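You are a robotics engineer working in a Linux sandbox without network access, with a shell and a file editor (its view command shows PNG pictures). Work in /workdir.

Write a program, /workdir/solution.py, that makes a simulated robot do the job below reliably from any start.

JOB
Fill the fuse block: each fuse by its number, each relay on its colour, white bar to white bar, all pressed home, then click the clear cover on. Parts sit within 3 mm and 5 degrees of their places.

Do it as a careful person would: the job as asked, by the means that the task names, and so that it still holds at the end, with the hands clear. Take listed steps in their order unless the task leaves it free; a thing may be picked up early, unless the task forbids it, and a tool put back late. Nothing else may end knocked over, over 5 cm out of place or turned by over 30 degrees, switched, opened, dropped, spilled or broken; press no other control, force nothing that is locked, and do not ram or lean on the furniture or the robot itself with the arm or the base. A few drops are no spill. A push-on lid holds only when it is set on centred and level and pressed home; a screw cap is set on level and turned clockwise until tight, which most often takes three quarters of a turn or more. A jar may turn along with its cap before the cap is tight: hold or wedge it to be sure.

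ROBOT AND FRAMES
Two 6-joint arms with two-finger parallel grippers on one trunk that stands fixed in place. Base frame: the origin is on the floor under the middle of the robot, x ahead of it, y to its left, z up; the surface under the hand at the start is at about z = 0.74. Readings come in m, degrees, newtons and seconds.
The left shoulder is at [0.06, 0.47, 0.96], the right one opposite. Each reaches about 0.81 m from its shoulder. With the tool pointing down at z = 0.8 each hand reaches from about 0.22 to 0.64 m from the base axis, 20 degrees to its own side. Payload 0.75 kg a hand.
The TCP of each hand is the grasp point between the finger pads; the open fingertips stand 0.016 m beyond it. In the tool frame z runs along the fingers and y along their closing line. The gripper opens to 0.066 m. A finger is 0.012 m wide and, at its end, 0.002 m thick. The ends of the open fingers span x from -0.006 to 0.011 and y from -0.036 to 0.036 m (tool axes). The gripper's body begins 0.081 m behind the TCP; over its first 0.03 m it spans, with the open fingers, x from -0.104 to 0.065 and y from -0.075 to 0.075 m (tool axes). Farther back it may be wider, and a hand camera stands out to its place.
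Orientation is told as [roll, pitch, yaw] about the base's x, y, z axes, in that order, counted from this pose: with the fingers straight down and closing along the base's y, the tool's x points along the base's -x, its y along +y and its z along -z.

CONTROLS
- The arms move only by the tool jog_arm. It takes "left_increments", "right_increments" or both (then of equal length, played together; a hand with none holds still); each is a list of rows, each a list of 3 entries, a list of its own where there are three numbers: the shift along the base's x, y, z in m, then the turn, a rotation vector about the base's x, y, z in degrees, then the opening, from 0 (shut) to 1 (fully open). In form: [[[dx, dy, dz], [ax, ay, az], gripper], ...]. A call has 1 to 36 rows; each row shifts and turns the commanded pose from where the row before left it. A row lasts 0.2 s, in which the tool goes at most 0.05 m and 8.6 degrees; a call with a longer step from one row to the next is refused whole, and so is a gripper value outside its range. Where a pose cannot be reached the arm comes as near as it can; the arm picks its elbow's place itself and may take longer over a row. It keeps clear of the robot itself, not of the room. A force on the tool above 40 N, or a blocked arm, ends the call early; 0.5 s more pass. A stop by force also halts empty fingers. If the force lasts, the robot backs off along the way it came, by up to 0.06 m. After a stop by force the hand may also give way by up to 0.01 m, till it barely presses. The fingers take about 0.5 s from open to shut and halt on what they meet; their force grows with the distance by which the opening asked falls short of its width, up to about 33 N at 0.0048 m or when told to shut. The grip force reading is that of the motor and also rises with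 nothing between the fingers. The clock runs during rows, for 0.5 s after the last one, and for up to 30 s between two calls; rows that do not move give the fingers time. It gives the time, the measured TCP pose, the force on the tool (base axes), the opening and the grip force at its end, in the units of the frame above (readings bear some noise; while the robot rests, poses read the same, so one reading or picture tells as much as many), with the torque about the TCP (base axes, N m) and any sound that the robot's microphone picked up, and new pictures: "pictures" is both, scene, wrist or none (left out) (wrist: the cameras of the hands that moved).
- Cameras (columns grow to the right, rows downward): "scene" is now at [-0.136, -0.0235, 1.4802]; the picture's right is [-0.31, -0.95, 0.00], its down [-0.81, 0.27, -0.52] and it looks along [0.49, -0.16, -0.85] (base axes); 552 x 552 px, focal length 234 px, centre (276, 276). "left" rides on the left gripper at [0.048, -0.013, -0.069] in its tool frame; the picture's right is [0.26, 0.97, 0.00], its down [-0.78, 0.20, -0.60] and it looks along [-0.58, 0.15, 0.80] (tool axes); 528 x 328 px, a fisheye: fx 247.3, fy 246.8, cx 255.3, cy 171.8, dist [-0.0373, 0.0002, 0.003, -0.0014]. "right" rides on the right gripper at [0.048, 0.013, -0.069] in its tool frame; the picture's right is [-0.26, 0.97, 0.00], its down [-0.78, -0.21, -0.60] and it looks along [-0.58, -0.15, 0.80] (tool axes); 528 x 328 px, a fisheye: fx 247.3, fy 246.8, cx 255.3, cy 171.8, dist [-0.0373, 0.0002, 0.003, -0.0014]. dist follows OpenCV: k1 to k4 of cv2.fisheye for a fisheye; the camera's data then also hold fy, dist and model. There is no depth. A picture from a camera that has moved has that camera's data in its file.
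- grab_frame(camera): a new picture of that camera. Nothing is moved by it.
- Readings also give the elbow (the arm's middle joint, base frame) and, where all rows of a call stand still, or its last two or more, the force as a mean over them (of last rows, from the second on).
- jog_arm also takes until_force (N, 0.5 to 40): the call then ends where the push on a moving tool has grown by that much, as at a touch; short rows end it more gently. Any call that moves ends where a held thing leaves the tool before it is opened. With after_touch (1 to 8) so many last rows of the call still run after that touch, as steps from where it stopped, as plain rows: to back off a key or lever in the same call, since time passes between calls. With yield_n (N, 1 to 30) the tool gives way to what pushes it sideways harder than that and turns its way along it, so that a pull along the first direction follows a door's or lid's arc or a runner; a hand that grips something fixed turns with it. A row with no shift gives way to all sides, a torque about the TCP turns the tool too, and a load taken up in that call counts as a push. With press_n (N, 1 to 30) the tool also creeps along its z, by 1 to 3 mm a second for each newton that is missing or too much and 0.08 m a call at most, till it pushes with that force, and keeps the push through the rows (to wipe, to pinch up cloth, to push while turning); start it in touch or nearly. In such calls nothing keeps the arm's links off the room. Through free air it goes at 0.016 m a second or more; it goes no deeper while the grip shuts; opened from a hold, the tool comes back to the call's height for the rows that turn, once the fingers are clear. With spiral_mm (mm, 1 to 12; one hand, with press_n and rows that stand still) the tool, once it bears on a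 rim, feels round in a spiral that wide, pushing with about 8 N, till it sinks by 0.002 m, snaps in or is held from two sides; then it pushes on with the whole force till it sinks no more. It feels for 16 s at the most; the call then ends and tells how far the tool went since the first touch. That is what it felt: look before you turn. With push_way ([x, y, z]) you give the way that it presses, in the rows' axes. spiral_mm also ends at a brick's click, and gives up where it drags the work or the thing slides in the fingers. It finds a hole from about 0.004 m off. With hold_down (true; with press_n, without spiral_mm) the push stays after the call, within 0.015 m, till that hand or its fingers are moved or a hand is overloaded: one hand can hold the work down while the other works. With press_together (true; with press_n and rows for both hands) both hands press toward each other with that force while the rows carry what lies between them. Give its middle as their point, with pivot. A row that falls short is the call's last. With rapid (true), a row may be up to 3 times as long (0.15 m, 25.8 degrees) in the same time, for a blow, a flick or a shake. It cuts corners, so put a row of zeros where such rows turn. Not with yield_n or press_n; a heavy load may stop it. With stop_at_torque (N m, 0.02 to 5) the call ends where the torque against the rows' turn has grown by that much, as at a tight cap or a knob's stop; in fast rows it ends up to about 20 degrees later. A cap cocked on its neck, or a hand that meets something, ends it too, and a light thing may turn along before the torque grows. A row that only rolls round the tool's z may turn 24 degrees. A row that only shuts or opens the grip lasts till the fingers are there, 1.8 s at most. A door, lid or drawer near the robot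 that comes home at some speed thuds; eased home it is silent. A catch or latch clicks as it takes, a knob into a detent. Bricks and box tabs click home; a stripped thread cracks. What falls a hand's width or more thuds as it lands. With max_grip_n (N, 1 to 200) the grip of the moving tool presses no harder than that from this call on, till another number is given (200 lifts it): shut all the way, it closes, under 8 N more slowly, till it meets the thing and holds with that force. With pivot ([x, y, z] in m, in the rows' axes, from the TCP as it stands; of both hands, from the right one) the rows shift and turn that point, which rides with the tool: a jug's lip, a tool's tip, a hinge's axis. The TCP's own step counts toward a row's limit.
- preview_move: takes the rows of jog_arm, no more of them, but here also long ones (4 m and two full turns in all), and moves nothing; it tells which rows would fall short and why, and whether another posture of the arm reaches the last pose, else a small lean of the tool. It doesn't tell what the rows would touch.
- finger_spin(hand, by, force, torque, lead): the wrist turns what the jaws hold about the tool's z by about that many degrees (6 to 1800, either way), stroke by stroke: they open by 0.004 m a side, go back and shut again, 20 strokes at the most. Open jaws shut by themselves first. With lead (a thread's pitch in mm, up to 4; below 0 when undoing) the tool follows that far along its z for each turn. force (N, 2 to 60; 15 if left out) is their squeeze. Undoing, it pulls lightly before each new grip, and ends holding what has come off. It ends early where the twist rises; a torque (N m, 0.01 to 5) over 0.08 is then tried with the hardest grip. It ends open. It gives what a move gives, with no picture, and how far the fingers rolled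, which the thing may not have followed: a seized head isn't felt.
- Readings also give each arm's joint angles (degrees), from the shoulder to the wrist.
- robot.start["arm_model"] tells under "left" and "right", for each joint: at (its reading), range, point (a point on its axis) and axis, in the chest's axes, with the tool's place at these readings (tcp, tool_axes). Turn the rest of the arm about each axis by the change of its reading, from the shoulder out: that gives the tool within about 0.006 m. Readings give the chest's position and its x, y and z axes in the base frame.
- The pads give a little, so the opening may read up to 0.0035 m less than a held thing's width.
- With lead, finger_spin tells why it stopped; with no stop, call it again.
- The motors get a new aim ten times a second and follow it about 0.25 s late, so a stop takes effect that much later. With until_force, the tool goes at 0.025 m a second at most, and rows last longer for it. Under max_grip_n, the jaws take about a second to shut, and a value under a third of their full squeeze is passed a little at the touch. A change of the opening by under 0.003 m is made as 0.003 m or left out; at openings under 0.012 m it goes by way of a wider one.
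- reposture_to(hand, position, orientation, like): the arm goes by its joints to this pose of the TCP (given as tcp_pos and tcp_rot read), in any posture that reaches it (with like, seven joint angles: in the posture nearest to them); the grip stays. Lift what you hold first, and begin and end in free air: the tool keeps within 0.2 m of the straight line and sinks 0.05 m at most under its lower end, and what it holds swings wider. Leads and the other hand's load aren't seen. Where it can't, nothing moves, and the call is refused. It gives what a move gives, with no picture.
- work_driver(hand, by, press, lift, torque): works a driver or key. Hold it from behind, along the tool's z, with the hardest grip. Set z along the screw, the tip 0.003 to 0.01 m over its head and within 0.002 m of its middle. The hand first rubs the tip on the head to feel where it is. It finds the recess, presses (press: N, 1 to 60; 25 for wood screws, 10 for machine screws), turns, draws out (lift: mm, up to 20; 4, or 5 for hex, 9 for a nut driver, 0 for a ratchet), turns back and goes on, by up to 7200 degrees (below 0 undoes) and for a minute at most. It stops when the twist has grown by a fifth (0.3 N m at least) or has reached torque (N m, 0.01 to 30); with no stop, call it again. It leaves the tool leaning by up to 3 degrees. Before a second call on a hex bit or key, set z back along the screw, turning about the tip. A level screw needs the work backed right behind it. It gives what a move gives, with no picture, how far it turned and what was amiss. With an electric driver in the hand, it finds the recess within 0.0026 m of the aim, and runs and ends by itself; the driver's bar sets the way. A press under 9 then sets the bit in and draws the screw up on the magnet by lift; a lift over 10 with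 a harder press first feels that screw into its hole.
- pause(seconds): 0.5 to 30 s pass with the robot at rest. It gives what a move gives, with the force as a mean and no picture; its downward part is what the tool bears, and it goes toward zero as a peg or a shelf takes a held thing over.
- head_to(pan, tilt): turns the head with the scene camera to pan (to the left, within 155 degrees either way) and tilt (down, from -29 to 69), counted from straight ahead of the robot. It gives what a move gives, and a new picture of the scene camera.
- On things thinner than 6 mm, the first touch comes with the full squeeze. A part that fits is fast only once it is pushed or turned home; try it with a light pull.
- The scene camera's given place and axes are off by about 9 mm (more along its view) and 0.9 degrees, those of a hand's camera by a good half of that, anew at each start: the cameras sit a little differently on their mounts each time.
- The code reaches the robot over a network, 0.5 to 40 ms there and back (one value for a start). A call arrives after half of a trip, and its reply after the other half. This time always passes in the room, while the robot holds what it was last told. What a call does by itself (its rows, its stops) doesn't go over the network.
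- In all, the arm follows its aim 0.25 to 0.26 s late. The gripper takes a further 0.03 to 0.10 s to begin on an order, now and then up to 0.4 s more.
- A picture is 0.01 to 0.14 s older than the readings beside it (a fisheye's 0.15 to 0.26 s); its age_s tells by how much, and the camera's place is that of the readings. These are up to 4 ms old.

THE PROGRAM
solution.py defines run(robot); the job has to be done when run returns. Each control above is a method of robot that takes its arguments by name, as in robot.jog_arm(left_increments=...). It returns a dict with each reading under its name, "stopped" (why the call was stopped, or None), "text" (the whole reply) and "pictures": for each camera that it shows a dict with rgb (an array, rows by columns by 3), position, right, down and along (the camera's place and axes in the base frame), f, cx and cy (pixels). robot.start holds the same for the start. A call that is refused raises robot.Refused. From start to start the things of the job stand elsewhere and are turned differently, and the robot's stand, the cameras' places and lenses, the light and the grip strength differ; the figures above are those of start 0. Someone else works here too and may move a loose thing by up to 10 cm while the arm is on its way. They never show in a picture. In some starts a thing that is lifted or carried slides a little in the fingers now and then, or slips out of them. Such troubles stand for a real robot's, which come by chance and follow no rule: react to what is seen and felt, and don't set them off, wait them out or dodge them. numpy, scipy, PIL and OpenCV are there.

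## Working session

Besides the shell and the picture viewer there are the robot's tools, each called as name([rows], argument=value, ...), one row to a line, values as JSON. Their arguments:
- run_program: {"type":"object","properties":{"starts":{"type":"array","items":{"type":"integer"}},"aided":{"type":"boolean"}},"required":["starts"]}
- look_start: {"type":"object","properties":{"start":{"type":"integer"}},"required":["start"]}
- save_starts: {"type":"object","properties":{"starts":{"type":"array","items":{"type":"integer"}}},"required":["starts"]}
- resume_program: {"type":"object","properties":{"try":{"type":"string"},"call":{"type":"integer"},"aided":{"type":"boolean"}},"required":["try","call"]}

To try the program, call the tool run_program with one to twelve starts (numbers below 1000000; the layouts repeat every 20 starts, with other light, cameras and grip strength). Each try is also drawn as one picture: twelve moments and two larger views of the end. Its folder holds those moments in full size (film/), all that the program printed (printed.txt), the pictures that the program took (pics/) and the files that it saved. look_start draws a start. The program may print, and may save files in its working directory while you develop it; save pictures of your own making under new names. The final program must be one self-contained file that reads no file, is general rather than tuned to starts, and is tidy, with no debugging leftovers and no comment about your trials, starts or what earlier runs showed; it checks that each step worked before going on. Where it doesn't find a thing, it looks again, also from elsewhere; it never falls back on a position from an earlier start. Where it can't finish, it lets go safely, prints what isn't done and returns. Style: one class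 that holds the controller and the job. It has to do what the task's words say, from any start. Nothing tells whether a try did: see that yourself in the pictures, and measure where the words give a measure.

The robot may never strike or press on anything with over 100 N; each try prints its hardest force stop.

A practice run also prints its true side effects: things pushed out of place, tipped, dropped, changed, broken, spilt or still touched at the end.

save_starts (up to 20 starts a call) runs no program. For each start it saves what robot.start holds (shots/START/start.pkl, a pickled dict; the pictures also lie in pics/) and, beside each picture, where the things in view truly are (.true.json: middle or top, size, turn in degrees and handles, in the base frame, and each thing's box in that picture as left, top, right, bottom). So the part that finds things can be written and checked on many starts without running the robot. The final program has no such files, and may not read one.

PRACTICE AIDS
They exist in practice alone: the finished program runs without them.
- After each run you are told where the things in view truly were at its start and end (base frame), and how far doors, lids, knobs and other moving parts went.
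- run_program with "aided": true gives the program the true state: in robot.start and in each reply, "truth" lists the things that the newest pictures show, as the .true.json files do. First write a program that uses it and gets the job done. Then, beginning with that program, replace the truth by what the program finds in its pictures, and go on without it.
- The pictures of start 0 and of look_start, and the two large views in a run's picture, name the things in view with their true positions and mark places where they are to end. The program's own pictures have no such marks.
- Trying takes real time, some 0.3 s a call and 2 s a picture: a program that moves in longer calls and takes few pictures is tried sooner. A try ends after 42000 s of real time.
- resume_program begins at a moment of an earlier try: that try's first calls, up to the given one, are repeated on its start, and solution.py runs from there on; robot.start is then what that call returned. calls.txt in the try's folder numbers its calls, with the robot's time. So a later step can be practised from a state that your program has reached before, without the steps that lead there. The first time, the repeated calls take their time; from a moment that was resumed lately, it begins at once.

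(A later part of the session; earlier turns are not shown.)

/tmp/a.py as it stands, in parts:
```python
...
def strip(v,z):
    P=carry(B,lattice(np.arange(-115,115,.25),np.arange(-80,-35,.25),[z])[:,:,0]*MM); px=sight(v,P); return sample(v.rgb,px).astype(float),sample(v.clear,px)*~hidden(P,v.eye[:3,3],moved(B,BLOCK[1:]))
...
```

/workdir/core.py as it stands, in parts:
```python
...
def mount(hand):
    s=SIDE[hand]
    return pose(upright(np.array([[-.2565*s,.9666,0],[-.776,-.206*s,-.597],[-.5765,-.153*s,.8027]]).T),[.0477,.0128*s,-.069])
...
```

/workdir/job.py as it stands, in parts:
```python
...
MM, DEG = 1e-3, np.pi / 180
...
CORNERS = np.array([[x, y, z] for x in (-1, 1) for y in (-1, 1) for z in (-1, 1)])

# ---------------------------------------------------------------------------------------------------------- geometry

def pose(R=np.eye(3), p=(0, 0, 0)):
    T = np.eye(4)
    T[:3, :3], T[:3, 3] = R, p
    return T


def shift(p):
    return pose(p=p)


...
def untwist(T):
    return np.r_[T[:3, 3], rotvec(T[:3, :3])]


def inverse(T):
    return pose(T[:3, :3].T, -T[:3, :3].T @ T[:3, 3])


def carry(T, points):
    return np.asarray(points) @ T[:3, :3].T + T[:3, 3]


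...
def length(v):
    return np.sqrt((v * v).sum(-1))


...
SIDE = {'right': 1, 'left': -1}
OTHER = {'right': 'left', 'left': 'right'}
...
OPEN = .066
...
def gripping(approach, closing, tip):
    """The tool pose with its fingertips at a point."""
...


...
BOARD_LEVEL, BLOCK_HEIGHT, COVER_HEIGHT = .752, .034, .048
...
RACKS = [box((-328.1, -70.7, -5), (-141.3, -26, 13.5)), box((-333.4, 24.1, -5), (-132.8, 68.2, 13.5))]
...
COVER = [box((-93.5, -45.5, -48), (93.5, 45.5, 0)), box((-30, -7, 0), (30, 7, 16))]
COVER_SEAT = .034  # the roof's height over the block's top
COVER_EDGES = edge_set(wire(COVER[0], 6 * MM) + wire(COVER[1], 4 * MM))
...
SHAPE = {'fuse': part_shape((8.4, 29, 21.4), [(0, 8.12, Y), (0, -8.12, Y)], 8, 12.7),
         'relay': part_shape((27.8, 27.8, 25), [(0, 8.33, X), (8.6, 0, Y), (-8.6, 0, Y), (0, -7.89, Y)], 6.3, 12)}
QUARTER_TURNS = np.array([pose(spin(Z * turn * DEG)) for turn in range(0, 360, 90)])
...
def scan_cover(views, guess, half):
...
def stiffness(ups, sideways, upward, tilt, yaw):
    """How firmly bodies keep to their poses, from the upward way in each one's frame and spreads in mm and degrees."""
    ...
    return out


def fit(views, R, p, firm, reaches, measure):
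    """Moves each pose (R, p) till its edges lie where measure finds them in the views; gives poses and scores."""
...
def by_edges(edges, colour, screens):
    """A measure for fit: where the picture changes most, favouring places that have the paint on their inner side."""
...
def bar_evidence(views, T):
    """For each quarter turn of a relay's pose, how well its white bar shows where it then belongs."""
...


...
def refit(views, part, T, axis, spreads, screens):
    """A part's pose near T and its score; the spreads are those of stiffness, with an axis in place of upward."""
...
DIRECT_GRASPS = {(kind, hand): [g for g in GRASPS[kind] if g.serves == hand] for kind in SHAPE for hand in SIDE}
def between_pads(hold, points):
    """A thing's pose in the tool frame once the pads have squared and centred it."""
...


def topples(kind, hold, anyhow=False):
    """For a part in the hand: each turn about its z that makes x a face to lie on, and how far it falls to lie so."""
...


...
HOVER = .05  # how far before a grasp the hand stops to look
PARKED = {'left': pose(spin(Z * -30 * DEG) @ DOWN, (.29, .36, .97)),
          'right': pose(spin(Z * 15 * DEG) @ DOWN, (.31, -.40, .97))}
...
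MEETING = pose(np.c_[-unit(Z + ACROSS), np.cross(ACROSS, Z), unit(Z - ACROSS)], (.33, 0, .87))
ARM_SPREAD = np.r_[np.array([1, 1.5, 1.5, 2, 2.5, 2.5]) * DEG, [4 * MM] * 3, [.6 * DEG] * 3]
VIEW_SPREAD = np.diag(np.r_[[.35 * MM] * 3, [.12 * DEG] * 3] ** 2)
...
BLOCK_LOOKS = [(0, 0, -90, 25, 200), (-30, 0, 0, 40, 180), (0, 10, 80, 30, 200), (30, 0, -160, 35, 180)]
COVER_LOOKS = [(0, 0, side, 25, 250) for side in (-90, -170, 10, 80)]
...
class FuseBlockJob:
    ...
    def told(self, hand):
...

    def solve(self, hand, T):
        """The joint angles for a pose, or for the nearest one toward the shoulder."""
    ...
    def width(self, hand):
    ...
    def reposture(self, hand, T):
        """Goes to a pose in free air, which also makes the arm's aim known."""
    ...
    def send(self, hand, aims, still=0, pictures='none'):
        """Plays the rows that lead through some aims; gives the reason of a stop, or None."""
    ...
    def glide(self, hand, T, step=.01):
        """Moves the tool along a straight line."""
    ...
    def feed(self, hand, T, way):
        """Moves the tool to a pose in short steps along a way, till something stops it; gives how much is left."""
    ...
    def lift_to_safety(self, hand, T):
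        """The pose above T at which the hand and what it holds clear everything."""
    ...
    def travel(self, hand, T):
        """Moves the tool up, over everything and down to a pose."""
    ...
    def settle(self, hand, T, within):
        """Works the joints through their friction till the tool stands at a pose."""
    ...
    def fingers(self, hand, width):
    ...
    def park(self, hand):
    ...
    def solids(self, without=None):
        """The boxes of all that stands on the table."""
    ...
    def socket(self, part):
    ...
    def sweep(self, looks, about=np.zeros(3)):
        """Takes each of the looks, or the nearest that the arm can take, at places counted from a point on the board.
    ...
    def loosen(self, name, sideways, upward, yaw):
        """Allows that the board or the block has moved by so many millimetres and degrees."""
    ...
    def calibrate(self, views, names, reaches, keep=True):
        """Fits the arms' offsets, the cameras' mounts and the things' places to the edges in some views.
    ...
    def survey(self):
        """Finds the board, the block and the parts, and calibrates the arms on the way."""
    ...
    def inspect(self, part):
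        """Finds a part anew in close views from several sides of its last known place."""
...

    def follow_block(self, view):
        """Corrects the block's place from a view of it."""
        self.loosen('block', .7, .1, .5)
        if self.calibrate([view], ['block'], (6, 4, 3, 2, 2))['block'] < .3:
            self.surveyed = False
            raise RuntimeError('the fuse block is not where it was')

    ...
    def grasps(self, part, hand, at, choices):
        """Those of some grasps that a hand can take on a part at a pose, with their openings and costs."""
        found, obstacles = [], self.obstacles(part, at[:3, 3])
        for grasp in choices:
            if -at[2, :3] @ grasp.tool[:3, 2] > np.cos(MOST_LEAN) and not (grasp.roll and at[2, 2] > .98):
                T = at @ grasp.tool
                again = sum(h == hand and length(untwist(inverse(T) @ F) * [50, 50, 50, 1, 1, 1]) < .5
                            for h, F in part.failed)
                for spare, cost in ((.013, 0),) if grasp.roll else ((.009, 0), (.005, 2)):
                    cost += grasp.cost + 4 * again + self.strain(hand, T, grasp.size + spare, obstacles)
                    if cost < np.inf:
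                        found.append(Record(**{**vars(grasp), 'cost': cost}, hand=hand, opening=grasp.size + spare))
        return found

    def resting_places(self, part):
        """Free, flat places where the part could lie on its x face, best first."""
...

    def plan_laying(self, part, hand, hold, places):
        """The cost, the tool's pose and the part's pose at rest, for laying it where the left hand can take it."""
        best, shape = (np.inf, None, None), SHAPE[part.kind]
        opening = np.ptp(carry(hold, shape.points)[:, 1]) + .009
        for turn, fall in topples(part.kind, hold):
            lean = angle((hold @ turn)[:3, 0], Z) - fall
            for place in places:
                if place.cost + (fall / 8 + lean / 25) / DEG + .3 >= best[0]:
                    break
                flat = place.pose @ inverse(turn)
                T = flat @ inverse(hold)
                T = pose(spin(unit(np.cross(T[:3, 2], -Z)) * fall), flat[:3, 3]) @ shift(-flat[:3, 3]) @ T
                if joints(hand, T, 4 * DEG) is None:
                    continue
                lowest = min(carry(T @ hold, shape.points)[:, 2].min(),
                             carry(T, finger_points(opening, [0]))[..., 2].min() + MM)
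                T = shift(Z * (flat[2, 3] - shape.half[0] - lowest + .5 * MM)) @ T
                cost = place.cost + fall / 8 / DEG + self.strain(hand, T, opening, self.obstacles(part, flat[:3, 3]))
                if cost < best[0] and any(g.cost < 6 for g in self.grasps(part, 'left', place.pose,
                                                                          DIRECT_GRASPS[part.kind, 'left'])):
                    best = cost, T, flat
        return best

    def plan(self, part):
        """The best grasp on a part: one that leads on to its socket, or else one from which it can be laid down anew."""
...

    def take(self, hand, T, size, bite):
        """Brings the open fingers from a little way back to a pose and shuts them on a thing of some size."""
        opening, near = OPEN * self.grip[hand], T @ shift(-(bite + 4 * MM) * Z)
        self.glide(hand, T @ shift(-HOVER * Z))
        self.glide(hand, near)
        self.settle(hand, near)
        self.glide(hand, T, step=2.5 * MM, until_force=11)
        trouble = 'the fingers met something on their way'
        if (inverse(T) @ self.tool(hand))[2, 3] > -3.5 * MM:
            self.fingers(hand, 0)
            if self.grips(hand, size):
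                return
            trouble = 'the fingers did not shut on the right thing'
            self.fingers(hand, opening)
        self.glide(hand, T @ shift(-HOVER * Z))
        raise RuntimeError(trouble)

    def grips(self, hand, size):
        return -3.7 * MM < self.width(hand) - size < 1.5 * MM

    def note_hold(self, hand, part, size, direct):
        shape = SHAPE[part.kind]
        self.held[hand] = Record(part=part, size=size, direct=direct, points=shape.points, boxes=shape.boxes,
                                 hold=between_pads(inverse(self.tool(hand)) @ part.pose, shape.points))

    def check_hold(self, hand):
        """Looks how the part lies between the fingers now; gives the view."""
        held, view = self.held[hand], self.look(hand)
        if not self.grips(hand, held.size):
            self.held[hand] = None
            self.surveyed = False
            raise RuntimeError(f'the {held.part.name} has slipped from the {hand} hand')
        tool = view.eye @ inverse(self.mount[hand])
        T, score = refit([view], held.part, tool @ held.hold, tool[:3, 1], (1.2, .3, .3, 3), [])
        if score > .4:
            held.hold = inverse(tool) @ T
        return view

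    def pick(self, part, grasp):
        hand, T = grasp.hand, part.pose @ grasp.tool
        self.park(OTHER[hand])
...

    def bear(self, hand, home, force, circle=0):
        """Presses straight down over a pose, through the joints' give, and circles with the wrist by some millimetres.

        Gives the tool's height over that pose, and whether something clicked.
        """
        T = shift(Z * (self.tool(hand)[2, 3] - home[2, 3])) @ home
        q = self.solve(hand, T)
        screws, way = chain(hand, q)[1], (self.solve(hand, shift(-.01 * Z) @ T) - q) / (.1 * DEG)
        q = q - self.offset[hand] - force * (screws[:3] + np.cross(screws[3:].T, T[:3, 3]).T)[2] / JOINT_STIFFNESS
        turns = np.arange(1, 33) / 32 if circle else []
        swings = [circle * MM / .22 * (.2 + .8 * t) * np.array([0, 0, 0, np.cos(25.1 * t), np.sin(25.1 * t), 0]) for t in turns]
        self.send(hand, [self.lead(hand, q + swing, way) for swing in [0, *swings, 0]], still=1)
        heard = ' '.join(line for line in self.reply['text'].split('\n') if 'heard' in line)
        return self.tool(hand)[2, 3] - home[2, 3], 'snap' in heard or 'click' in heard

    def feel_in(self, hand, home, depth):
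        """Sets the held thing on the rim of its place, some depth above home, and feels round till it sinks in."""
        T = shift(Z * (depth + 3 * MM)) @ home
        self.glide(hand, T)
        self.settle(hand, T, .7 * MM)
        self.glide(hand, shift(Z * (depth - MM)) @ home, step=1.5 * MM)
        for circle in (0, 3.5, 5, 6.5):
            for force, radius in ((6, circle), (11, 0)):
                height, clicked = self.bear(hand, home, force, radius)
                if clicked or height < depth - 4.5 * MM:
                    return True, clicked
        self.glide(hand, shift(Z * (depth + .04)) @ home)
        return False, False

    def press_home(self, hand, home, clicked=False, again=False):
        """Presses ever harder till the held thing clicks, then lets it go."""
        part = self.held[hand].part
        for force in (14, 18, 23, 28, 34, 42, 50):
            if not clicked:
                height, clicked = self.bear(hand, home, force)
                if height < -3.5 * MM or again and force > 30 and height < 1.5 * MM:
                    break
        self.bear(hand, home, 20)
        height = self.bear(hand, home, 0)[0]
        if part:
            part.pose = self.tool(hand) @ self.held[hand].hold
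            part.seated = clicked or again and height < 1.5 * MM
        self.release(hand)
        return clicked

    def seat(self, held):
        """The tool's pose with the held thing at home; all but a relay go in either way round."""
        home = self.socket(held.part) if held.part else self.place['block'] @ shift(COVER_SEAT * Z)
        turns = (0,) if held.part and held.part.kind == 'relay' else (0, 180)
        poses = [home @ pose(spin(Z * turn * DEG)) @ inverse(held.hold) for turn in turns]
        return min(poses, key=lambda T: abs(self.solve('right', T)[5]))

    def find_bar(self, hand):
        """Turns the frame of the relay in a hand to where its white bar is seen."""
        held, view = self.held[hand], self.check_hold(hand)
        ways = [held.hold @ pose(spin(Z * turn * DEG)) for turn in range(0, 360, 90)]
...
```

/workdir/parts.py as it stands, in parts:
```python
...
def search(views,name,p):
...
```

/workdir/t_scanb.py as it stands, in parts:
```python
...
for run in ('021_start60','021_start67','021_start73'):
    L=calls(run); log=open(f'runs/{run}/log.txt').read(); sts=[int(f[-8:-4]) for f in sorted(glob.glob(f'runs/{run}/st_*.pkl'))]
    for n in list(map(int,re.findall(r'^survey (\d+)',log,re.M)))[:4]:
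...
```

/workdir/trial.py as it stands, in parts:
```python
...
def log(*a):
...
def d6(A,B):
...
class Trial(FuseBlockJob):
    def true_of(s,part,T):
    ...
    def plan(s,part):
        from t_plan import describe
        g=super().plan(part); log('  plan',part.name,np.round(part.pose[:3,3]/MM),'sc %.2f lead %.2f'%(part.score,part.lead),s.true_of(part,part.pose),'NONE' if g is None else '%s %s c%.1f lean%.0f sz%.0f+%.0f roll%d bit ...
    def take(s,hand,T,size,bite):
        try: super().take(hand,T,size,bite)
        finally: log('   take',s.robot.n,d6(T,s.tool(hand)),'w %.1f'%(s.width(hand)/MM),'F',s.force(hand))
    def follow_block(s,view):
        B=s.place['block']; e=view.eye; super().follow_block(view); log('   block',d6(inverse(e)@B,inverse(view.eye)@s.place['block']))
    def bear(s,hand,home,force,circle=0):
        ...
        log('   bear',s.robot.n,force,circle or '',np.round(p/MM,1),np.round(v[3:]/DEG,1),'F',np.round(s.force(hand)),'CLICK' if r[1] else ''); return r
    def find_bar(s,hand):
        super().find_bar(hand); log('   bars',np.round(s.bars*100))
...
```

```bash
cd /workdir && cat > edit6.py <<'EOF'
def sub(s,a,b):
    assert s.count(a)==1,(s.count(a),a); return s.replace(a,b)
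def between(s,a,b,new):
    i=s.index(a); j=s.index(b,i) if b else len(s); return s[:i]+new+s[j:]
s=open('src_v1/6_job.py').read()
s=between(s,"    def follow_block(","    # ------",'''    def follow_block(self, views, sideways, least=.3):
        """Corrects the block's place from views of it, if it has moved by no more than some millimetres."""
        self.loosen('block', sideways, .1, .7 * sideways)
        if self.calibrate(views, ['block'], (6, 4, 3, 2, 2))['block'] < least:
            self.surveyed = False
            raise RuntimeError('the fuse block is not where it was')

    def on_board(self, T):
        return carry(inverse(self.place['board']), T[:3, 3])

''')
s=sub(s,"((.013, 0),) if grasp.roll else ((.009, 0), (.005, 2))","((.013, 0),) if grasp.roll else ((.015, 0), (.009, .8), (.005, 2.8))")
s=sub(s,"    def plan_laying(self, part, hand, hold, places):","    def plan_laying(self, part, hand, hold, places, anyhow=False):")
s=sub(s,"        for turn, fall in topples(part.kind, hold):\n            lean","        for turn, fall in topples(part.kind, hold, anyhow):\n            lean")
s=sub(s,'''                if cost < best[0] and any(g.cost < 6 for g in self.grasps(part, 'left', place.pose,
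                                                                          DIRECT_GRASPS[part.kind, 'left'])):''','''                if cost < best[0] and (anyhow or any(g.cost < 7 for g in self.grasps(
                        part, 'left', place.pose, DIRECT_GRASPS[part.kind, 'left']))):''')
s=between(s,"    def take(","    def bear(",'''    def take(self, hand, T, size, bite):
        """Brings the open fingers from a little way back to a pose and shuts them on a thing of some size."""
        opening, near = OPEN * self.grip[hand], T @ shift(-(bite + 4 * MM) * Z)
        self.glide(hand, T @ shift(-HOVER * Z))
        self.glide(hand, near)
        self.settle(hand, near, 1.2 * MM)
        trouble = 'the fingers met something on their way'
        if self.feed(hand, T, T[:3, 2]) < 4 * MM:
            self.fingers(hand, 0)
            if self.grips(hand, size):
                return
            trouble = 'the fingers did not shut on the right thing'
            self.fingers(hand, opening)
        self.glide(hand, T @ shift(-HOVER * Z))
        raise RuntimeError(trouble)

    def grips(self, hand, size):
        return -3.7 * MM < self.width(hand) - size < 1.5 * MM

    def note_hold(self, hand, part, size, direct, views):
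        """Notes how a hand holds a part that it has just seen in some views."""
        shape = SHAPE[part.kind]
        self.held[hand] = Record(part=part, size=size, direct=direct, points=shape.points, boxes=shape.boxes, tries=0,
                                 hold=between_pads(inverse(self.tool(hand)) @ part.pose, shape.points),
                                 bars=bar_evidence(views, part.pose) + [.15, 0, 0, 0])

    def check_grip(self, hand):
        held = self.held[hand]
        if held and not self.grips(hand, held.size):
            self.held[hand], self.surveyed = None, False
            raise RuntimeError(f'the {held.part.name if held.part else "cover"} has slipped from the {hand} hand')

    def check_hold(self, hand, bar=False):
        """Looks how the part lies between the fingers now, and if asked where its bar is; gives the view."""
        held, view = self.held[hand], self.look(hand)
        self.check_grip(hand)
        tool = view.eye @ inverse(self.mount[hand])
        least, was = .48, tool @ held.hold
        for spreads in ((1.2, .3, .3, 3), (3.5, .3, .3, 9)):
            T, score = refit([view], held.part, was, tool[:3, 1], spreads, [])
            if score > least:
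                held.hold = inverse(tool) @ T
            if score > .62:
                break
            least = max(least, score) + .1
        held.bars += bar * bar_evidence([view], tool @ held.hold)
        return view

    def pick(self, part, grasp):
        hand, T = grasp.hand, part.pose @ grasp.tool
        self.park(OTHER[hand])
        self.grip[hand] = grasp.opening / OPEN
        part.failed.append((hand, T))
        self.travel(hand, T @ shift([-.012, 0, -HOVER - .005]))
        views = [self.look(hand)]
        seen, score = refit(views, part, part.pose, Z, (2, .3, .5, 3), self.solids(part))
        if score < .3:
            raise RuntimeError(f'the {part.name} is not where it was')
        part.pose = seen
        self.take(hand, seen @ grasp.tool, grasp.size, grasp.bite)
        self.note_hold(hand, part, grasp.size, grasp.serves == hand, views)
        off = inverse(self.socket(part)) @ seen
        if self.held[hand].direct and length(off[:2, 3]) < 3 * MM and off[2, 3] < 8 * MM and off[2, 2] > .98:
            self.seat_part(hand, shift(-off[2, 3] * Z) @ self.tool(hand), again=True)
        else:
            part.pose = None
            self.glide(hand, shift(HOVER * Z) @ self.tool(hand), step=6 * MM)
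            self.check_hold(hand, bar=True)
            part.failed.pop()

    def release(self, hand):
        """Opens the fingers a little and draws them back."""
        self.fingers(hand, self.held[hand].size + .008)
        self.held[hand] = None
        self.glide(hand, self.tool(hand) @ shift(-HOVER * Z), step=6 * MM)

    def put_down(self, hand, T):
        self.glide(hand, shift(8 * MM * Z) @ T)
        self.settle(hand, shift(8 * MM * Z) @ T, 2 * MM)
        self.feed(hand, T, -Z)
        self.release(hand)

    def lay(self, hand):
        """Lays the part in a hand flat at a free place, if may be where the left hand can take it from the side."""
        held, part = self.held[hand], self.held[hand].part
        self.park(OTHER[hand])
        places = self.resting_places(part)
        for look in (True, False):
            _, T, flat = self.plan_laying(part, hand, held.hold, places)
            if T is None:
                _, T, flat = self.plan_laying(part, hand, held.hold, places, anyhow=True)
            if T is None:
                raise RuntimeError(f'there is no place to lay the {part.name} down')
            self.travel(hand, shift(.035 * Z) @ T)
            if look:
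                before = held.hold
                self.check_hold(hand)
                if length(untwist(inverse(before) @ held.hold) * [1, 1, 1, .025, .025, .025]) < 2 * MM:
                    break
        self.put_down(hand, T)
        part.pose = flat

    def hand_over(self):
        """The right hand takes the part from the top while the left holds it from the side."""
        held, part = self.held['left'], self.held['left'].part
        half = SHAPE[part.kind].half
        self.park('right')
        turn = max(QUARTER_TURNS, key=lambda t: (held.hold @ t)[2, 0])
        meeting = MEETING @ inverse(turn)
        self.travel('left', meeting @ inverse(held.hold))
        self.check_hold('left')
        part.pose = self.tool('left') @ held.hold
        grasp, size = turn @ FROM_THE_TOP, 2 * half @ np.abs(turn[:3, 0])
        self.grip['right'] = (size + .013) / OPEN
        try:
            self.travel('right', part.pose @ grasp @ shift(-2 * HOVER * Z))
            views = []
            for aside in (-.045, -.008):
                self.glide('right', part.pose @ grasp @ shift([aside, 0, -HOVER]))
                views.append(self.look('right'))
            part.pose, score = refit(views, part, part.pose, meeting[:3, :3] @ turn[:3, 1], (3, 3, .7, 3), [])
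            if score < .35:
                raise RuntimeError(f'the right hand does not see the {part.name}')
            self.take('right', part.pose @ grasp, size, half[2])
            self.note_hold('right', part, size, True, views)
            self.fingers('left', held.size + .016)
            self.held['left'] = None
        finally:
            part.pose = None
            self.glide('right', self.tool('right') @ shift(-1.5 * HOVER * Z))
        self.park('left')
        self.check_hold('right', bar=True)

''')
s=between(s,"    def feel_in(",None,'''    def feel_in(self, hand, home, depth):
        """Sets the held thing on the rim of its place, some depth above home, and feels round till it sinks in.

        Gives whether it went in, and whether it has clicked already.
        """
        T = shift(Z * (depth + 3 * MM)) @ home
        if self.feed(hand, T, -Z) < 6 * MM:
            self.settle(hand, T, .8 * MM)
            self.glide(hand, shift(Z * (depth - MM)) @ home, step=1.5 * MM)
            for circle in (0, 3.5, 5, 6.5):
                for force, radius in ((6, circle), (11, 0)):
                    height, clicked = self.bear(hand, home, force, radius)
                    if clicked or height < depth - 4.5 * MM:
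                        return True, clicked
        self.glide(hand, shift(Z * (depth + .04)) @ home)
        return False, False

    def press_home(self, hand, home, clicked, again):
        """Presses ever harder till the held thing clicks, then lets it go; gives whether it is home.

        A thing that is pressed again may have clicked before: it is home if it is right down under a firm push.
        """
        for force in (14, 18, 23, 28, 34, 42, 50):
            if not clicked:
                height, clicked = self.bear(hand, home, force)
                if height < -6 * MM and not clicked:
                    self.surveyed = False
                    raise RuntimeError('there is no socket under the hand')
                clicked = clicked or again and force > 40 and height < 1.5 * MM
        self.bear(hand, home, 20)
        self.bear(hand, home, 0)
        self.release(hand)
        return clicked

    def seat(self, held):
        """The tool's pose with the held thing at home; all but a relay go in either way round."""
        home = self.socket(held.part) if held.part else self.place['block'] @ shift(COVER_SEAT * Z)
        turns = [QUARTER_TURNS[held.bars.argmax()]] if held.part and held.part.kind == 'relay' else QUARTER_TURNS[::2]
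        return min((home @ inverse(held.hold @ turn) for turn in turns), key=lambda T: abs(self.solve('right', T)[5]))

    def seat_part(self, hand, home, clicked=False, again=False):
        part = self.held[hand].part
        part.pose = None
        part.seated = self.press_home(hand, home, clicked, again)
        part.checked, part.pose = part.seated and again, self.socket(part)
        if not part.seated:
            part.failed.append((None, None))
            raise RuntimeError(f'the {part.name} did not click home')

    def insert(self):
        """Feels the part in the right hand into its socket and presses it home."""
        hand, held = 'right', self.held['right']
        part, pins = held.part, SHAPE[held.part.kind].pin_length
        self.park('left')
        if held.tries > 1:
            self.travel(hand, MEETING @ FROM_THE_TOP)
            self.check_hold(hand, bar=True)
        self.travel(hand, shift(Z * (pins + .04)) @ self.seat(held))
        self.follow_block([self.check_hold(hand)], .7, .3 if held.tries == 1 else .22)
        self.glide(hand, shift(Z * (pins + .01)) @ self.seat(held))
        self.follow_block([self.check_hold(hand)], .5, .22)
        entered, clicked = self.feel_in(hand, self.seat(held), pins)
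        if not entered:
            held.bars[held.bars.argmax()] -= .4
            raise RuntimeError(f'the {part.name} did not find its socket')
        self.seat_part(hand, self.seat(held), clicked)

    def check_seats(self):
        """Looks whether every part sits level and right down in its socket."""
        views = self.sweep({'right': BLOCK_LOOKS}, self.on_board(self.place['block']))
        self.follow_block(views, 1)
        for part in self.parts:
            if not part.checked:
                T, score = refit(views, part, self.socket(part), Z, (1, 3, 2, 2), self.solids(part)[len(RACKS):])
                off = untwist(inverse(self.socket(part)) @ T)
                part.seated = part.checked = score > .4 and length(off[:3]) < 2.2 * MM and length(off[3:]) < 4 * DEG
                if not part.seated:
                    print(f'The {part.name} does not look seated.')
                    part.failed.append((None, None))

    def fit_cover(self, views, T, axis, spreads, reaches):
        R, p, score = fit(views, T[None, :3, :3], T[None, :3, 3], stiffness(axis @ T[None, :3, :3], *spreads), reaches,
                          by_edges(COVER_EDGES, None, self.solids()))
        return pose(R[0], p[0]), score[0]

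    def find_cover(self):
        """Looks for the cover on the board beside the block, then on the block and further afield."""
        best, least = None, .42
        for x, y in ((.24, 0), self.on_board(self.place['block'])[:2], (.24, .12)):
            views = self.sweep({'right': COVER_LOOKS}, np.array([x, y, COVER_HEIGHT]))
            for level in (0, -.012, .02, .034, .052):
                rough = scan_cover(views, self.place['board'] @ shift([x, y, COVER_HEIGHT + level]), .24)
                T, score = self.fit_cover(views, rough, Z, (4, 5, 6, 3) if level > 0 else (4, .3, .2, 3),
                                          (6, 5, 4, 3, 2, 2))
                beside = length(T[:2, 3] - self.place['block'][:2, 3]) > .1
                if beside == (level <= 0) and score - .06 * (level > 0) > least:
                    best, least = T, score
            if best is not None:
                return best
        raise RuntimeError('the cover is not found')

    def close_cover(self):
        """Takes the cover by its handle and clicks it onto the block."""
        hand, size, cover = 'right', 2 * COVER[1].half[1], self.find_cover()
        grasp = min((gripping(-Z, side * Y, 3 * MM * Z) for side in (-1, 1)),
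                    key=lambda g: abs(self.solve(hand, cover @ g)[5]))
        self.grip[hand] = (size + .02) / OPEN
        self.travel(hand, cover @ grasp @ shift([-.012, 0, -HOVER]))
        cover, score = self.fit_cover([self.look(hand)], cover, Z, (1.5, .2, .1, 1), (5, 4, 3, 2, 2))
        if score < .25:
            raise RuntimeError('the cover is not where it was')
        self.take(hand, cover @ grasp, size, .013)
        points = carry(COVER[0].pose, CORNERS * COVER[0].half)
        held = self.held[hand] = Record(part=None, size=size, boxes=COVER, points=points, origin=self.tool(hand),
                                        hold=between_pads(inverse(self.tool(hand)) @ cover, points))
        off = untwist(inverse(self.seat(held)) @ self.tool(hand))
        again, clicked = length(off[:2]) < 4 * MM and abs(off[2]) < 8 * MM, False
        if not again:
            self.travel(hand, shift(.05 * Z) @ self.seat(held))
            view = self.look(hand)
            self.check_grip(hand)
            tool = view.eye @ inverse(self.mount[hand])
            T, score = self.fit_cover([view], tool @ held.hold, tool[:3, 1], (1.5, .3, .3, 3), (8, 6, 4, 3, 2))
            if score > .42:
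                held.hold = inverse(tool) @ T
            entered, clicked = self.feel_in(hand, self.seat(held), .014)
            if not entered:
                self.surveyed = False
                raise RuntimeError('the cover did not go over the block')
        if not self.press_home(hand, self.seat(held), clicked, again):
            raise RuntimeError('the cover did not click home')
        home = self.place['block'] @ shift(COVER_SEAT * Z)
        views = self.sweep({hand: COVER_LOOKS[::2]}, self.on_board(home))
        T, score = self.fit_cover(views, home, Z, (2, 3, 2, 1), (6, 5, 4, 3, 2, 2))
        off = untwist(inverse(home) @ T)
        self.covered = again or score > .35 and length(off[:3]) < 3.5 * MM and length(off[3:]) < 2.5 * DEG
        if not self.covered:
            raise RuntimeError('the cover does not look seated')

    def put_away(self, hand):
        """Lays down the part in a hand, or puts the cover back where it stood."""
        if self.held[hand].part:
            self.lay(hand)
        else:
            self.travel(hand, shift(.02 * Z) @ self.held[hand].origin)
            self.put_down(hand, self.held[hand].origin)

    # --------------------------------------------------------------------------------------------------------- the job

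    def go_on_with(self, hand):
        """Takes what a hand holds one stage nearer to its socket."""
        held = self.held[hand]
        held.tries += 1
        if held.tries > 3:
            held.part.failed.append((None, None))
        if not held.direct or held.tries > 3:
            self.lay(hand)
        elif hand == 'left':
            self.hand_over()
        else:
            self.insert()

    def fetch(self, part):
        if part.failed or part.pose[2, 2] < .999:
            self.inspect(part)
        grasp = self.plan(part)
        if grasp is None:
            part.failed.append((None, None))
            raise RuntimeError(f'the {part.name} cannot be grasped as it lies')
        self.pick(part, grasp)

    def step(self):
        """Does what comes next."""
        for hand in SIDE:
            self.check_grip(hand)
        hand = next((hand for hand in SIDE if self.held[hand]), None)
        left = sorted((part for part in self.parts if not part.seated), key=lambda part: len(part.failed) // 2)
        known = [part for part in left if part.pose is not None]
        if hand and not self.held[hand].part:
            self.put_away(hand)
        elif not self.surveyed:
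            self.survey()
        elif hand:
            self.go_on_with(hand)
        elif known:
            self.fetch(known[0])
        elif left:
            self.surveyed = False
            raise RuntimeError('not found: ' + ', '.join(part.name for part in left))
        elif not all(part.checked for part in self.parts):
            self.check_seats()
        else:
            self.close_cover()

    def recover(self):
        """Lifts both hands clear and makes their aims known again."""
        for hand in SIDE:
            rise = self.lift_to_safety(hand, self.tool(hand))[2, 3] - self.tool(hand)[2, 3]
            if rise > 0:
                self.send(hand, [shift(Z * (rise + .005)) @ self.aim[hand]])
            self.reposture(hand, self.told(hand))

    def attempt(self, action, *arguments):
        """Runs an action, and frees the arms if it fails; gives whether it worked."""
        try:
            action(*arguments)
            return True
        except (RuntimeError, self.robot.Refused) as trouble:
            print(f'Setback: {trouble}.')
            self.setbacks += 1
            if action != self.recover:
                self.attempt(self.recover)
            return False

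    def run(self):
        for hand in SIDE:
            self.attempt(self.reposture, hand, PARKED[hand])
        for _ in range(MOST_STEPS):
            if self.covered or self.setbacks >= MOST_SETBACKS:
                break
            self.attempt(self.step)
        for hand in SIDE:
            if self.held[hand] and not any(self.attempt(self.put_away, hand) for _ in range(2)):
                self.attempt(self.release, hand)
            self.attempt(self.park, hand)
        undone = [part.name for part in self.parts if not part.seated] if self.parts else ['fuses and relays']
        print('The block is filled and covered.' if self.covered else 'Not in place: ' + ', '.join(undone + ['cover']))
''')
open('src/6_job.py','w').write(s)
s=open('src/5_control.py').read()
s=sub(s,"ARM_SPREAD =","FROM_THE_TOP = gripping(-Z, -X, np.zeros(3))\nMOST_STEPS, MOST_SETBACKS = 150, 8\nARM_SPREAD =")
open('src/5_control.py','w').write(s)
EOF
python3 edit6.py && rm edit6.py; cat > ed.py <<'E'
"""dev helper: small edits of src files"""
class F:
    def __init__(s,name):
        import glob; s.p=name if name.endswith('.py') else glob.glob(f'/workdir/src/{name}_*.py')[0]; s.t=open(s.p).read()
    def sub(s,a,b):
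        assert s.t.count(a)==1,(s.t.count(a),a); s.t=s.t.replace(a,b); return s
    def between(s,a,b,new):
        i=s.t.index(a); j=s.t.index(b,i) if b else len(s.t); s.t=s.t[:i]+new+s.t[j:]; return s
    def save(s): open(s.p,'w').write(s.t)
E
./build.sh; python3 -c "import job"; git --version; grep -n "def learn" -A3 job.py; cat src/7_end.py
```

```text
876:    def learn(self, hand, goal, moved_joints):
877-        self.bias[hand] += .4 * moved_joints * np.clip(goal - self.angles(hand), -.6 * DEG, .6 * DEG)
878-
879-    def through(self, hand, poses):


def run(robot):
    FuseBlockJob(robot).run()bash: git: command not found
```

```bash
cd /workdir && python3 - <<'E'
from ed import F
f=F('/workdir/trial.py')
f.sub("'sc %.2f lead %.2f'%(part.score,part.lead)","'lead %.2f'%part.lead")
f.sub("'F',s.force(hand))\n    def follow_block","'F',s.force(hand))\n    def force(s,hand): return np.array(s.reply[hand+'_contact_force'])\n    def follow_block")
f.between("    def follow_block(","    def bear(",'''    def follow_block(s,views,*a):
        view=views[0]; B=s.place['block']; e=view.eye; super().follow_block(views,*a); log('   block',d6(inverse(e)@B,inverse(view.eye)@s.place['block']),'share %.2f'%s.share['block'])
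    def calibrate(s,*a,**k):
        s.share=super().calibrate(*a,**k); return s.share
    def feed(s,hand,T,way):
        n=s.robot.n; r=super().feed(hand,T,way); log('   feed',s.robot.n,'n%d'%(s.robot.n-n),d6(T,s.tool(hand))); return r
    def find_parts(s,views,missing,around=None):
        super().find_parts(views,missing,around)
        for p in missing: log('   found',p.name,'NONE' if p.pose is None else '%s lead %.2f %s'%(np.round(p.pose[:3,3]/MM),p.lead,s.true_of(p,p.pose)))
        os.makedirs('finds',exist_ok=True); pickle.dump(([Record(**{**vars(v),'maps':{}}) for v in views],[p.number for p in missing],around,s.robot.truth),open('finds/%04d.pkl'%s.robot.n,'wb'))
''')
f.between("    def find_bar(","    def fit_cover(",'''    def feel_in(s,hand,home,depth):
        h=s.held[hand]
        if h.part and h.part.kind=='relay': log('   bars',np.round(h.bars*100))
        return super().feel_in(hand,home,depth)
''')
f.save()
E
cat > sm.py <<'E'
"""summary of runs: sm.py RUN... (prefix)"""
import sys,re,glob,numpy as np
def nums(t): return [float(x) for x in re.findall(r'-?\d+\.?\d*',t)]
for pre in sys.argv[1:]:
  for d in sorted(glob.glob(f'runs/{pre}*')):
    L=open(d+'/log.txt').read().split('\n'); out=[]; feeds=[]; forces=[]; circ=0; sh=[]; last=''
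    for l in L:
        l=re.sub(r' +',' ',l).replace('[ ','[').replace(' ]',']').strip(); w=l.split(' ')
        if w[0] in('pick','lay','hand_over','insert','inspect','survey','check_seats','close_cover'): last=l
        if l.startswith('!!'): out.append(l.replace('RuntimeError','')[:130]+' <'+last)
        elif l.startswith('['): out.append(l[:110])
        elif w[0]=='feed': v=nums(l.split(' ',3)[3]); feeds.append(v[:3])
        elif w[0]=='block': sh.append(float(w[-1]))
        elif w[0]=='bear':
            if 'CLICK' in l: forces.append(w[2])
            if not w[3].startswith('['): circ+=1
        elif w[0] in('refit','found') and 'err' in l:
            e=nums(l.split('err')[1]); bad=np.abs(e[:3]).max()>6 or abs(e[3]-e[4])>9
            if bad: out.append(l[:150])
        elif w[0]=='found' and 'NONE' in l: out.append(l)
        elif w[0]=='plan':
            if 'NONE' in l or float(re.search(r' c(\d+\.\d)',l)[1])>15: out.append(l[:150])
        elif w[0]=='bars':
            v=sorted(nums(l))
            if v[-1]-v[-2]<60: out.append(l)
    f=np.abs(np.array(feeds)) if feeds else np.zeros((1,3))
    print('==',d[5:],open(d+'/printed.txt').read().strip().split('\n')[-1][:60] if glob.glob(d+'/printed.txt') else last,'| feed p90',np.round(np.percentile(f,90,axis=0),1),'max',f.max(0),'clicks',','.join(forces),'circles',circ,'share min',min(sh,default=0))
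    for o in out[:22]: print('   ',o)
E
python3 -c "import trial"
```

```text
(no output)
```

run_program(starts=[86,96,92,81], aided=true)

```text
start 86: the program ran to its end; ended at 1743 s after 872 calls; force stops 1, the hardest at 40 N; side effects: none; picture: runs/022_start86/film.png
truly, at the start (base frame, m): fuse block middle [0.284, -0.209, 0.769], turned -91.0 degrees; blue cube relay middle [0.329, 0.049, 0.772], turned -91.0 degrees; grey cube relay middle [0.327, -0.051, 0.772], turned -91.0 degrees; green cube relay middle [0.347, 0.174, 0.758], turned 113.0 degrees; brown cube relay middle [0.328, -0.001, 0.772], turned 179.0 degrees; thirty amp fuse middle [0.226, 0.144, 0.752], turned 90.0 degrees; twenty amp fuse middle [0.234, 0.011, 0.771], turned -91.0 degrees; fifty amp fuse middle [0.234, -0.02, 0.771], turned -91.0 degrees; sixty amp fuse middle [0.247, 0.241, 0.744], turned -46.0 degrees; twenty amp fuse middle [0.233, -0.051, 0.771], turned -91.0 degrees; forty amp fuse middle [0.274, 0.073, 0.756], turned 87.0 degrees; clear fuse cover middle [0.303, -0.449, 0.784], turned 174.0 degrees; blue work board middle [0.28, -0.209, 0.753], turned -91.0 degrees; multimeter knob middle [0.491, -0.3, 0.776], turned to 0.0 degrees (shut 0.0, open 120.0); lithium cell middle [0.452, -0.2, 0.749], turned -78.0 degrees; multimeter middle [0.505, -0.305, 0.754], turned -90.0 degrees
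truly, at the end (base frame, m): fuse block middle [0.283, -0.209, 0.769], turned -91.0 degrees; blue cube relay middle [0.313, -0.142, 0.794], turned -91.0 degrees; grey cube relay middle [0.313, -0.187, 0.794], turned -90.0 degrees; green cube relay middle [0.313, -0.232, 0.794], turned -91.0 degrees; brown cube relay middle [0.312, -0.277, 0.794], turned -91.0 degrees; thirty amp fuse middle [0.226, 0.145, 0.751], turned 92.0 degrees; twenty amp fuse middle [0.271, -0.254, 0.791], turned -91.0 degrees; fifty amp fuse middle [0.271, -0.194, 0.791], turned -91.0 degrees; sixty amp fuse middle [0.271, -0.224, 0.791], turned 89.0 degrees; twenty amp fuse middle [0.272, -0.164, 0.791], turned 89.0 degrees; forty amp fuse middle [0.27, -0.284, 0.791], turned 89.0 degrees; clear fuse cover middle [0.303, -0.45, 0.784], turned 174.0 degrees; red test probe middle [0.45, -0.41, 0.745], turned -90.0 degrees; memory stick middle [0.465, 0.468, 0.775], turned -90.0 degrees; black test probe middle [0.474, -0.41, 0.745], turned -90.0 degrees; multimeter knob middle [0.491, -0.3, 0.776], turned to 0.0 degrees (shut 0.0, open 120.0)
truly, parts that move: multimeter knob turns from 0 (shut) to 120 (open) degrees: 0 at the start, 0 to 0 on the way, 0 at the end
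Setback: the green relay did not find its socket.
Setback: not found: yellow fuse.
Setback: not found: yellow fuse.
Setback: the yellow fuse is not where it was.
Setback: not found: yellow fuse.
Setback: not found: yellow fuse.
Setback: not found: yellow fuse.
Setback: not found: yellow fuse.
Not in place: yellow fuse, cover
end t=1743 calls 872 cpu 61

start 96: the program ran to its end; ended at 1226 s after 771 calls; force stops 2, the hardest at 40 N; side effects: none; picture: runs/022_start96/film.png
truly, at the start (base frame, m): fuse block middle [0.351, -0.143, 0.769], turned -90.0 degrees; blue cube relay middle [0.393, 0.115, 0.772], turned -90.0 degrees; grey cube relay middle [0.393, 0.015, 0.772], turned -90.0 degrees; green cube relay middle [0.464, 0.181, 0.758], turned 2.0 degrees; brown cube relay middle [0.393, 0.065, 0.772], turned -180.0 degrees; thirty amp fuse middle [0.328, 0.204, 0.755], turned 93.0 degrees; twenty amp fuse middle [0.299, 0.076, 0.771], turned -90.0 degrees; fifty amp fuse middle [0.299, 0.045, 0.771], turned -90.0 degrees; sixty amp fuse middle [0.29, 0.207, 0.753], turned 92.0 degrees; twenty amp fuse middle [0.299, 0.014, 0.771], turned -90.0 degrees; forty amp fuse middle [0.339, 0.134, 0.756], turned 3.0 degrees; clear fuse cover middle [0.348, -0.38, 0.784], turned -90.0 degrees; blue work board middle [0.347, -0.143, 0.753], turned -90.0 degrees; lithium cell middle [0.502, -0.15, 0.749], turned -78.0 degrees; multimeter knob middle [0.541, -0.25, 0.776], turned to 0.0 degrees (shut 0.0, open 120.0); lithium cell middle [0.555, -0.118, 0.749], turned 8.0 degrees
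truly, at the end (base frame, m): fuse block middle [0.351, -0.144, 0.769], turned -90.0 degrees; blue cube relay middle [0.381, -0.076, 0.794], turned -90.0 degrees; grey cube relay middle [0.381, -0.121, 0.794], turned -90.0 degrees; green cube relay middle [0.381, -0.166, 0.794], turned -90.0 degrees; brown cube relay middle [0.381, -0.212, 0.794], turned -90.0 degrees; thirty amp fuse middle [0.339, -0.069, 0.791], turned 90.0 degrees; twenty amp fuse middle [0.339, -0.099, 0.791], turned 90.0 degrees; fifty amp fuse middle [0.339, -0.129, 0.791], turned -90.0 degrees; sixty amp fuse middle [0.339, -0.159, 0.791], turned 90.0 degrees; twenty amp fuse middle [0.338, -0.189, 0.791], turned -90.0 degrees; forty amp fuse middle [0.339, -0.219, 0.791], turned 90.0 degrees; clear fuse cover middle [0.359, -0.144, 0.804], turned -90.0 degrees; red test probe middle [0.5, -0.36, 0.745], turned -90.0 degrees; black test probe middle [0.524, -0.36, 0.745], turned -90.0 degrees; multimeter knob middle [0.541, -0.25, 0.776], turned to 0.0 degrees (shut 0.0, open 120.0); usb hub middle [0.515, 0.49, 0.749], turned -90.0 degrees
truly, parts that move: multimeter knob turns from 0 (shut) to 120 (open) degrees: 0 at the start, 0 to 0 on the way, 0 at the end
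Setback: the left arm did not get through: None.
Setback: the left arm did not get through: None.
Setback: the left arm did not get through: None.
Setback: the yellow fuse did not click home.
The block is filled and covered.
end t=1226 calls 771 cpu 32

start 92: the program ran to its end; ended at 1146 s after 694 calls; force stops 2, the hardest at 43 N; side effects: none; picture: runs/022_start92/film.png
truly, at the start (base frame, m): fuse block middle [0.408, -0.259, 0.769], turned 97.0 degrees; blue cube relay middle [0.428, 0.038, 0.772], turned -89.0 degrees; grey cube relay middle [0.538, -0.134, 0.754], turned -121.0 degrees; green cube relay middle [0.476, 0.119, 0.766], turned 56.0 degrees; brown cube relay middle [0.474, -0.013, 0.766], turned -28.0 degrees; thirty amp fuse middle [0.334, 0.059, 0.771], turned -89.0 degrees; twenty amp fuse middle [0.335, -0.003, 0.771], turned -89.0 degrees; fifty amp fuse middle [0.335, -0.034, 0.771], turned -89.0 degrees; sixty amp fuse middle [0.351, 0.133, 0.751], turned 88.0 degrees; twenty amp fuse middle [0.336, -0.065, 0.771], turned -89.0 degrees; forty amp fuse middle [0.334, 0.028, 0.771], turned -89.0 degrees; clear fuse cover middle [0.392, -0.502, 0.784], turned 92.0 degrees; sponge middle [0.565, -0.01, 0.756]; blue work board middle [0.386, -0.221, 0.753], turned -89.0 degrees; multimeter knob middle [0.591, -0.35, 0.776], turned to 0.0 degrees (shut 0.0, open 120.0); spliced wire with shrink sleeve middle [0.572, -0.125, 0.743], turned -76.0 degrees
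truly, at the end (base frame, m): fuse block middle [0.407, -0.259, 0.769], turned 97.0 degrees; blue cube relay middle [0.386, -0.33, 0.794], turned 97.0 degrees; grey cube relay middle [0.381, -0.285, 0.794], turned 98.0 degrees; green cube relay middle [0.375, -0.241, 0.794], turned 97.0 degrees; brown cube relay middle [0.369, -0.196, 0.794], turned 99.0 degrees; thirty amp fuse middle [0.429, -0.332, 0.791], turned -83.0 degrees; twenty amp fuse middle [0.425, -0.302, 0.791], turned -83.0 degrees; fifty amp fuse middle [0.422, -0.272, 0.791], turned -83.0 degrees; sixty amp fuse middle [0.417, -0.243, 0.791], turned 97.0 degrees; twenty amp fuse middle [0.413, -0.213, 0.791], turned -83.0 degrees; forty amp fuse middle [0.409, -0.183, 0.791], turned -83.0 degrees; clear fuse cover middle [0.399, -0.26, 0.804], turned -82.0 degrees; blue work board middle [0.386, -0.221, 0.753], turned -89.0 degrees; red test probe middle [0.55, -0.46, 0.745], turned -90.0 degrees; memory stick middle [0.565, 0.418, 0.775], turned -90.0 degrees; multimeter knob middle [0.591, -0.35, 0.776], turned to 0.0 degrees (shut 0.0, open 120.0)
truly, parts that move: multimeter knob turns from 0 (shut) to 120 (open) degrees: 0 at the start, 0 to 0 on the way, 0 at the end
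Setback: the fuse block is not where it was.
Setback: the brown relay did not click home.
The block is filled and covered.
end t=1146 calls 694 cpu 35

start 81: the program ran to its end; ended at 790 s after 468 calls; force stops 0; side effects: none; picture: runs/022_start81/film.png
truly, at the start (base frame, m): fuse block middle [0.285, -0.193, 0.769], turned -89.0 degrees; blue cube relay middle [0.323, 0.065, 0.772], turned -89.0 degrees; grey cube relay middle [0.325, -0.035, 0.772], turned -89.0 degrees; green cube relay middle [0.348, 0.177, 0.759], turned 120.0 degrees; brown cube relay middle [0.324, 0.015, 0.772], turned -179.0 degrees; thirty amp fuse middle [0.209, 0.175, 0.744], turned 93.0 degrees; twenty amp fuse middle [0.23, 0.025, 0.771], turned -89.0 degrees; fifty amp fuse middle [0.23, -0.006, 0.771], turned -89.0 degrees; sixty amp fuse middle [0.348, 0.265, 0.744], turned 17.0 degrees; twenty amp fuse middle [0.231, -0.037, 0.771], turned -89.0 degrees; forty amp fuse middle [0.23, 0.056, 0.771], turned -89.0 degrees; clear fuse cover middle [0.285, -0.43, 0.784], turned -89.0 degrees; sponge middle [0.465, 0.04, 0.756]; multimeter knob middle [0.491, -0.3, 0.776], turned to 0.0 degrees (shut 0.0, open 120.0); lithium cell middle [0.452, -0.2, 0.749], turned -78.0 degrees; multimeter middle [0.505, -0.305, 0.754], turned -90.0 degrees
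truly, at the end (base frame, m): fuse block middle [0.285, -0.194, 0.769], turned -89.0 degrees; blue cube relay middle [0.314, -0.126, 0.794], turned -89.0 degrees; grey cube relay middle [0.314, -0.171, 0.794], turned -89.0 degrees; green cube relay middle [0.315, -0.216, 0.794], turned -90.0 degrees; brown cube relay middle [0.316, -0.261, 0.794], turned -89.0 degrees; thirty amp fuse middle [0.209, 0.175, 0.744], turned 93.0 degrees; twenty amp fuse middle [0.272, -0.149, 0.791], turned -89.0 degrees; fifty amp fuse middle [0.272, -0.179, 0.791], turned -89.0 degrees; sixty amp fuse middle [0.273, -0.209, 0.791], turned 91.0 degrees; twenty amp fuse middle [0.273, -0.239, 0.791], turned -89.0 degrees; forty amp fuse middle [0.274, -0.269, 0.791], turned -89.0 degrees; clear fuse cover middle [0.284, -0.431, 0.784], turned -89.0 degrees; red test probe middle [0.45, -0.41, 0.745], turned -90.0 degrees; black test probe middle [0.474, -0.41, 0.745], turned -90.0 degrees; memory stick middle [0.465, 0.468, 0.775], turned -90.0 degrees; multimeter knob middle [0.491, -0.3, 0.776], turned to 0.0 degrees (shut 0.0, open 120.0)
truly, parts that move: multimeter knob turns from 0 (shut) to 120 (open) degrees: 0 at the start, 0 to 0 on the way, 0 at the end
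Setback: the green fuse cannot be grasped as it lies.
Setback: the green fuse cannot be grasped as it lies.
Setback: the green fuse cannot be grasped as it lies.
Setback: the green fuse cannot be grasped as it lies.
Setback: the green fuse cannot be grasped as it lies.
Setback: the green fuse cannot be grasped as it lies.
Setback: the green fuse cannot be grasped as it lies.
Setback: the green fuse cannot be grasped as it lies.
Not in place: green fuse, cover
end t=790 calls 468 cpu 22
```

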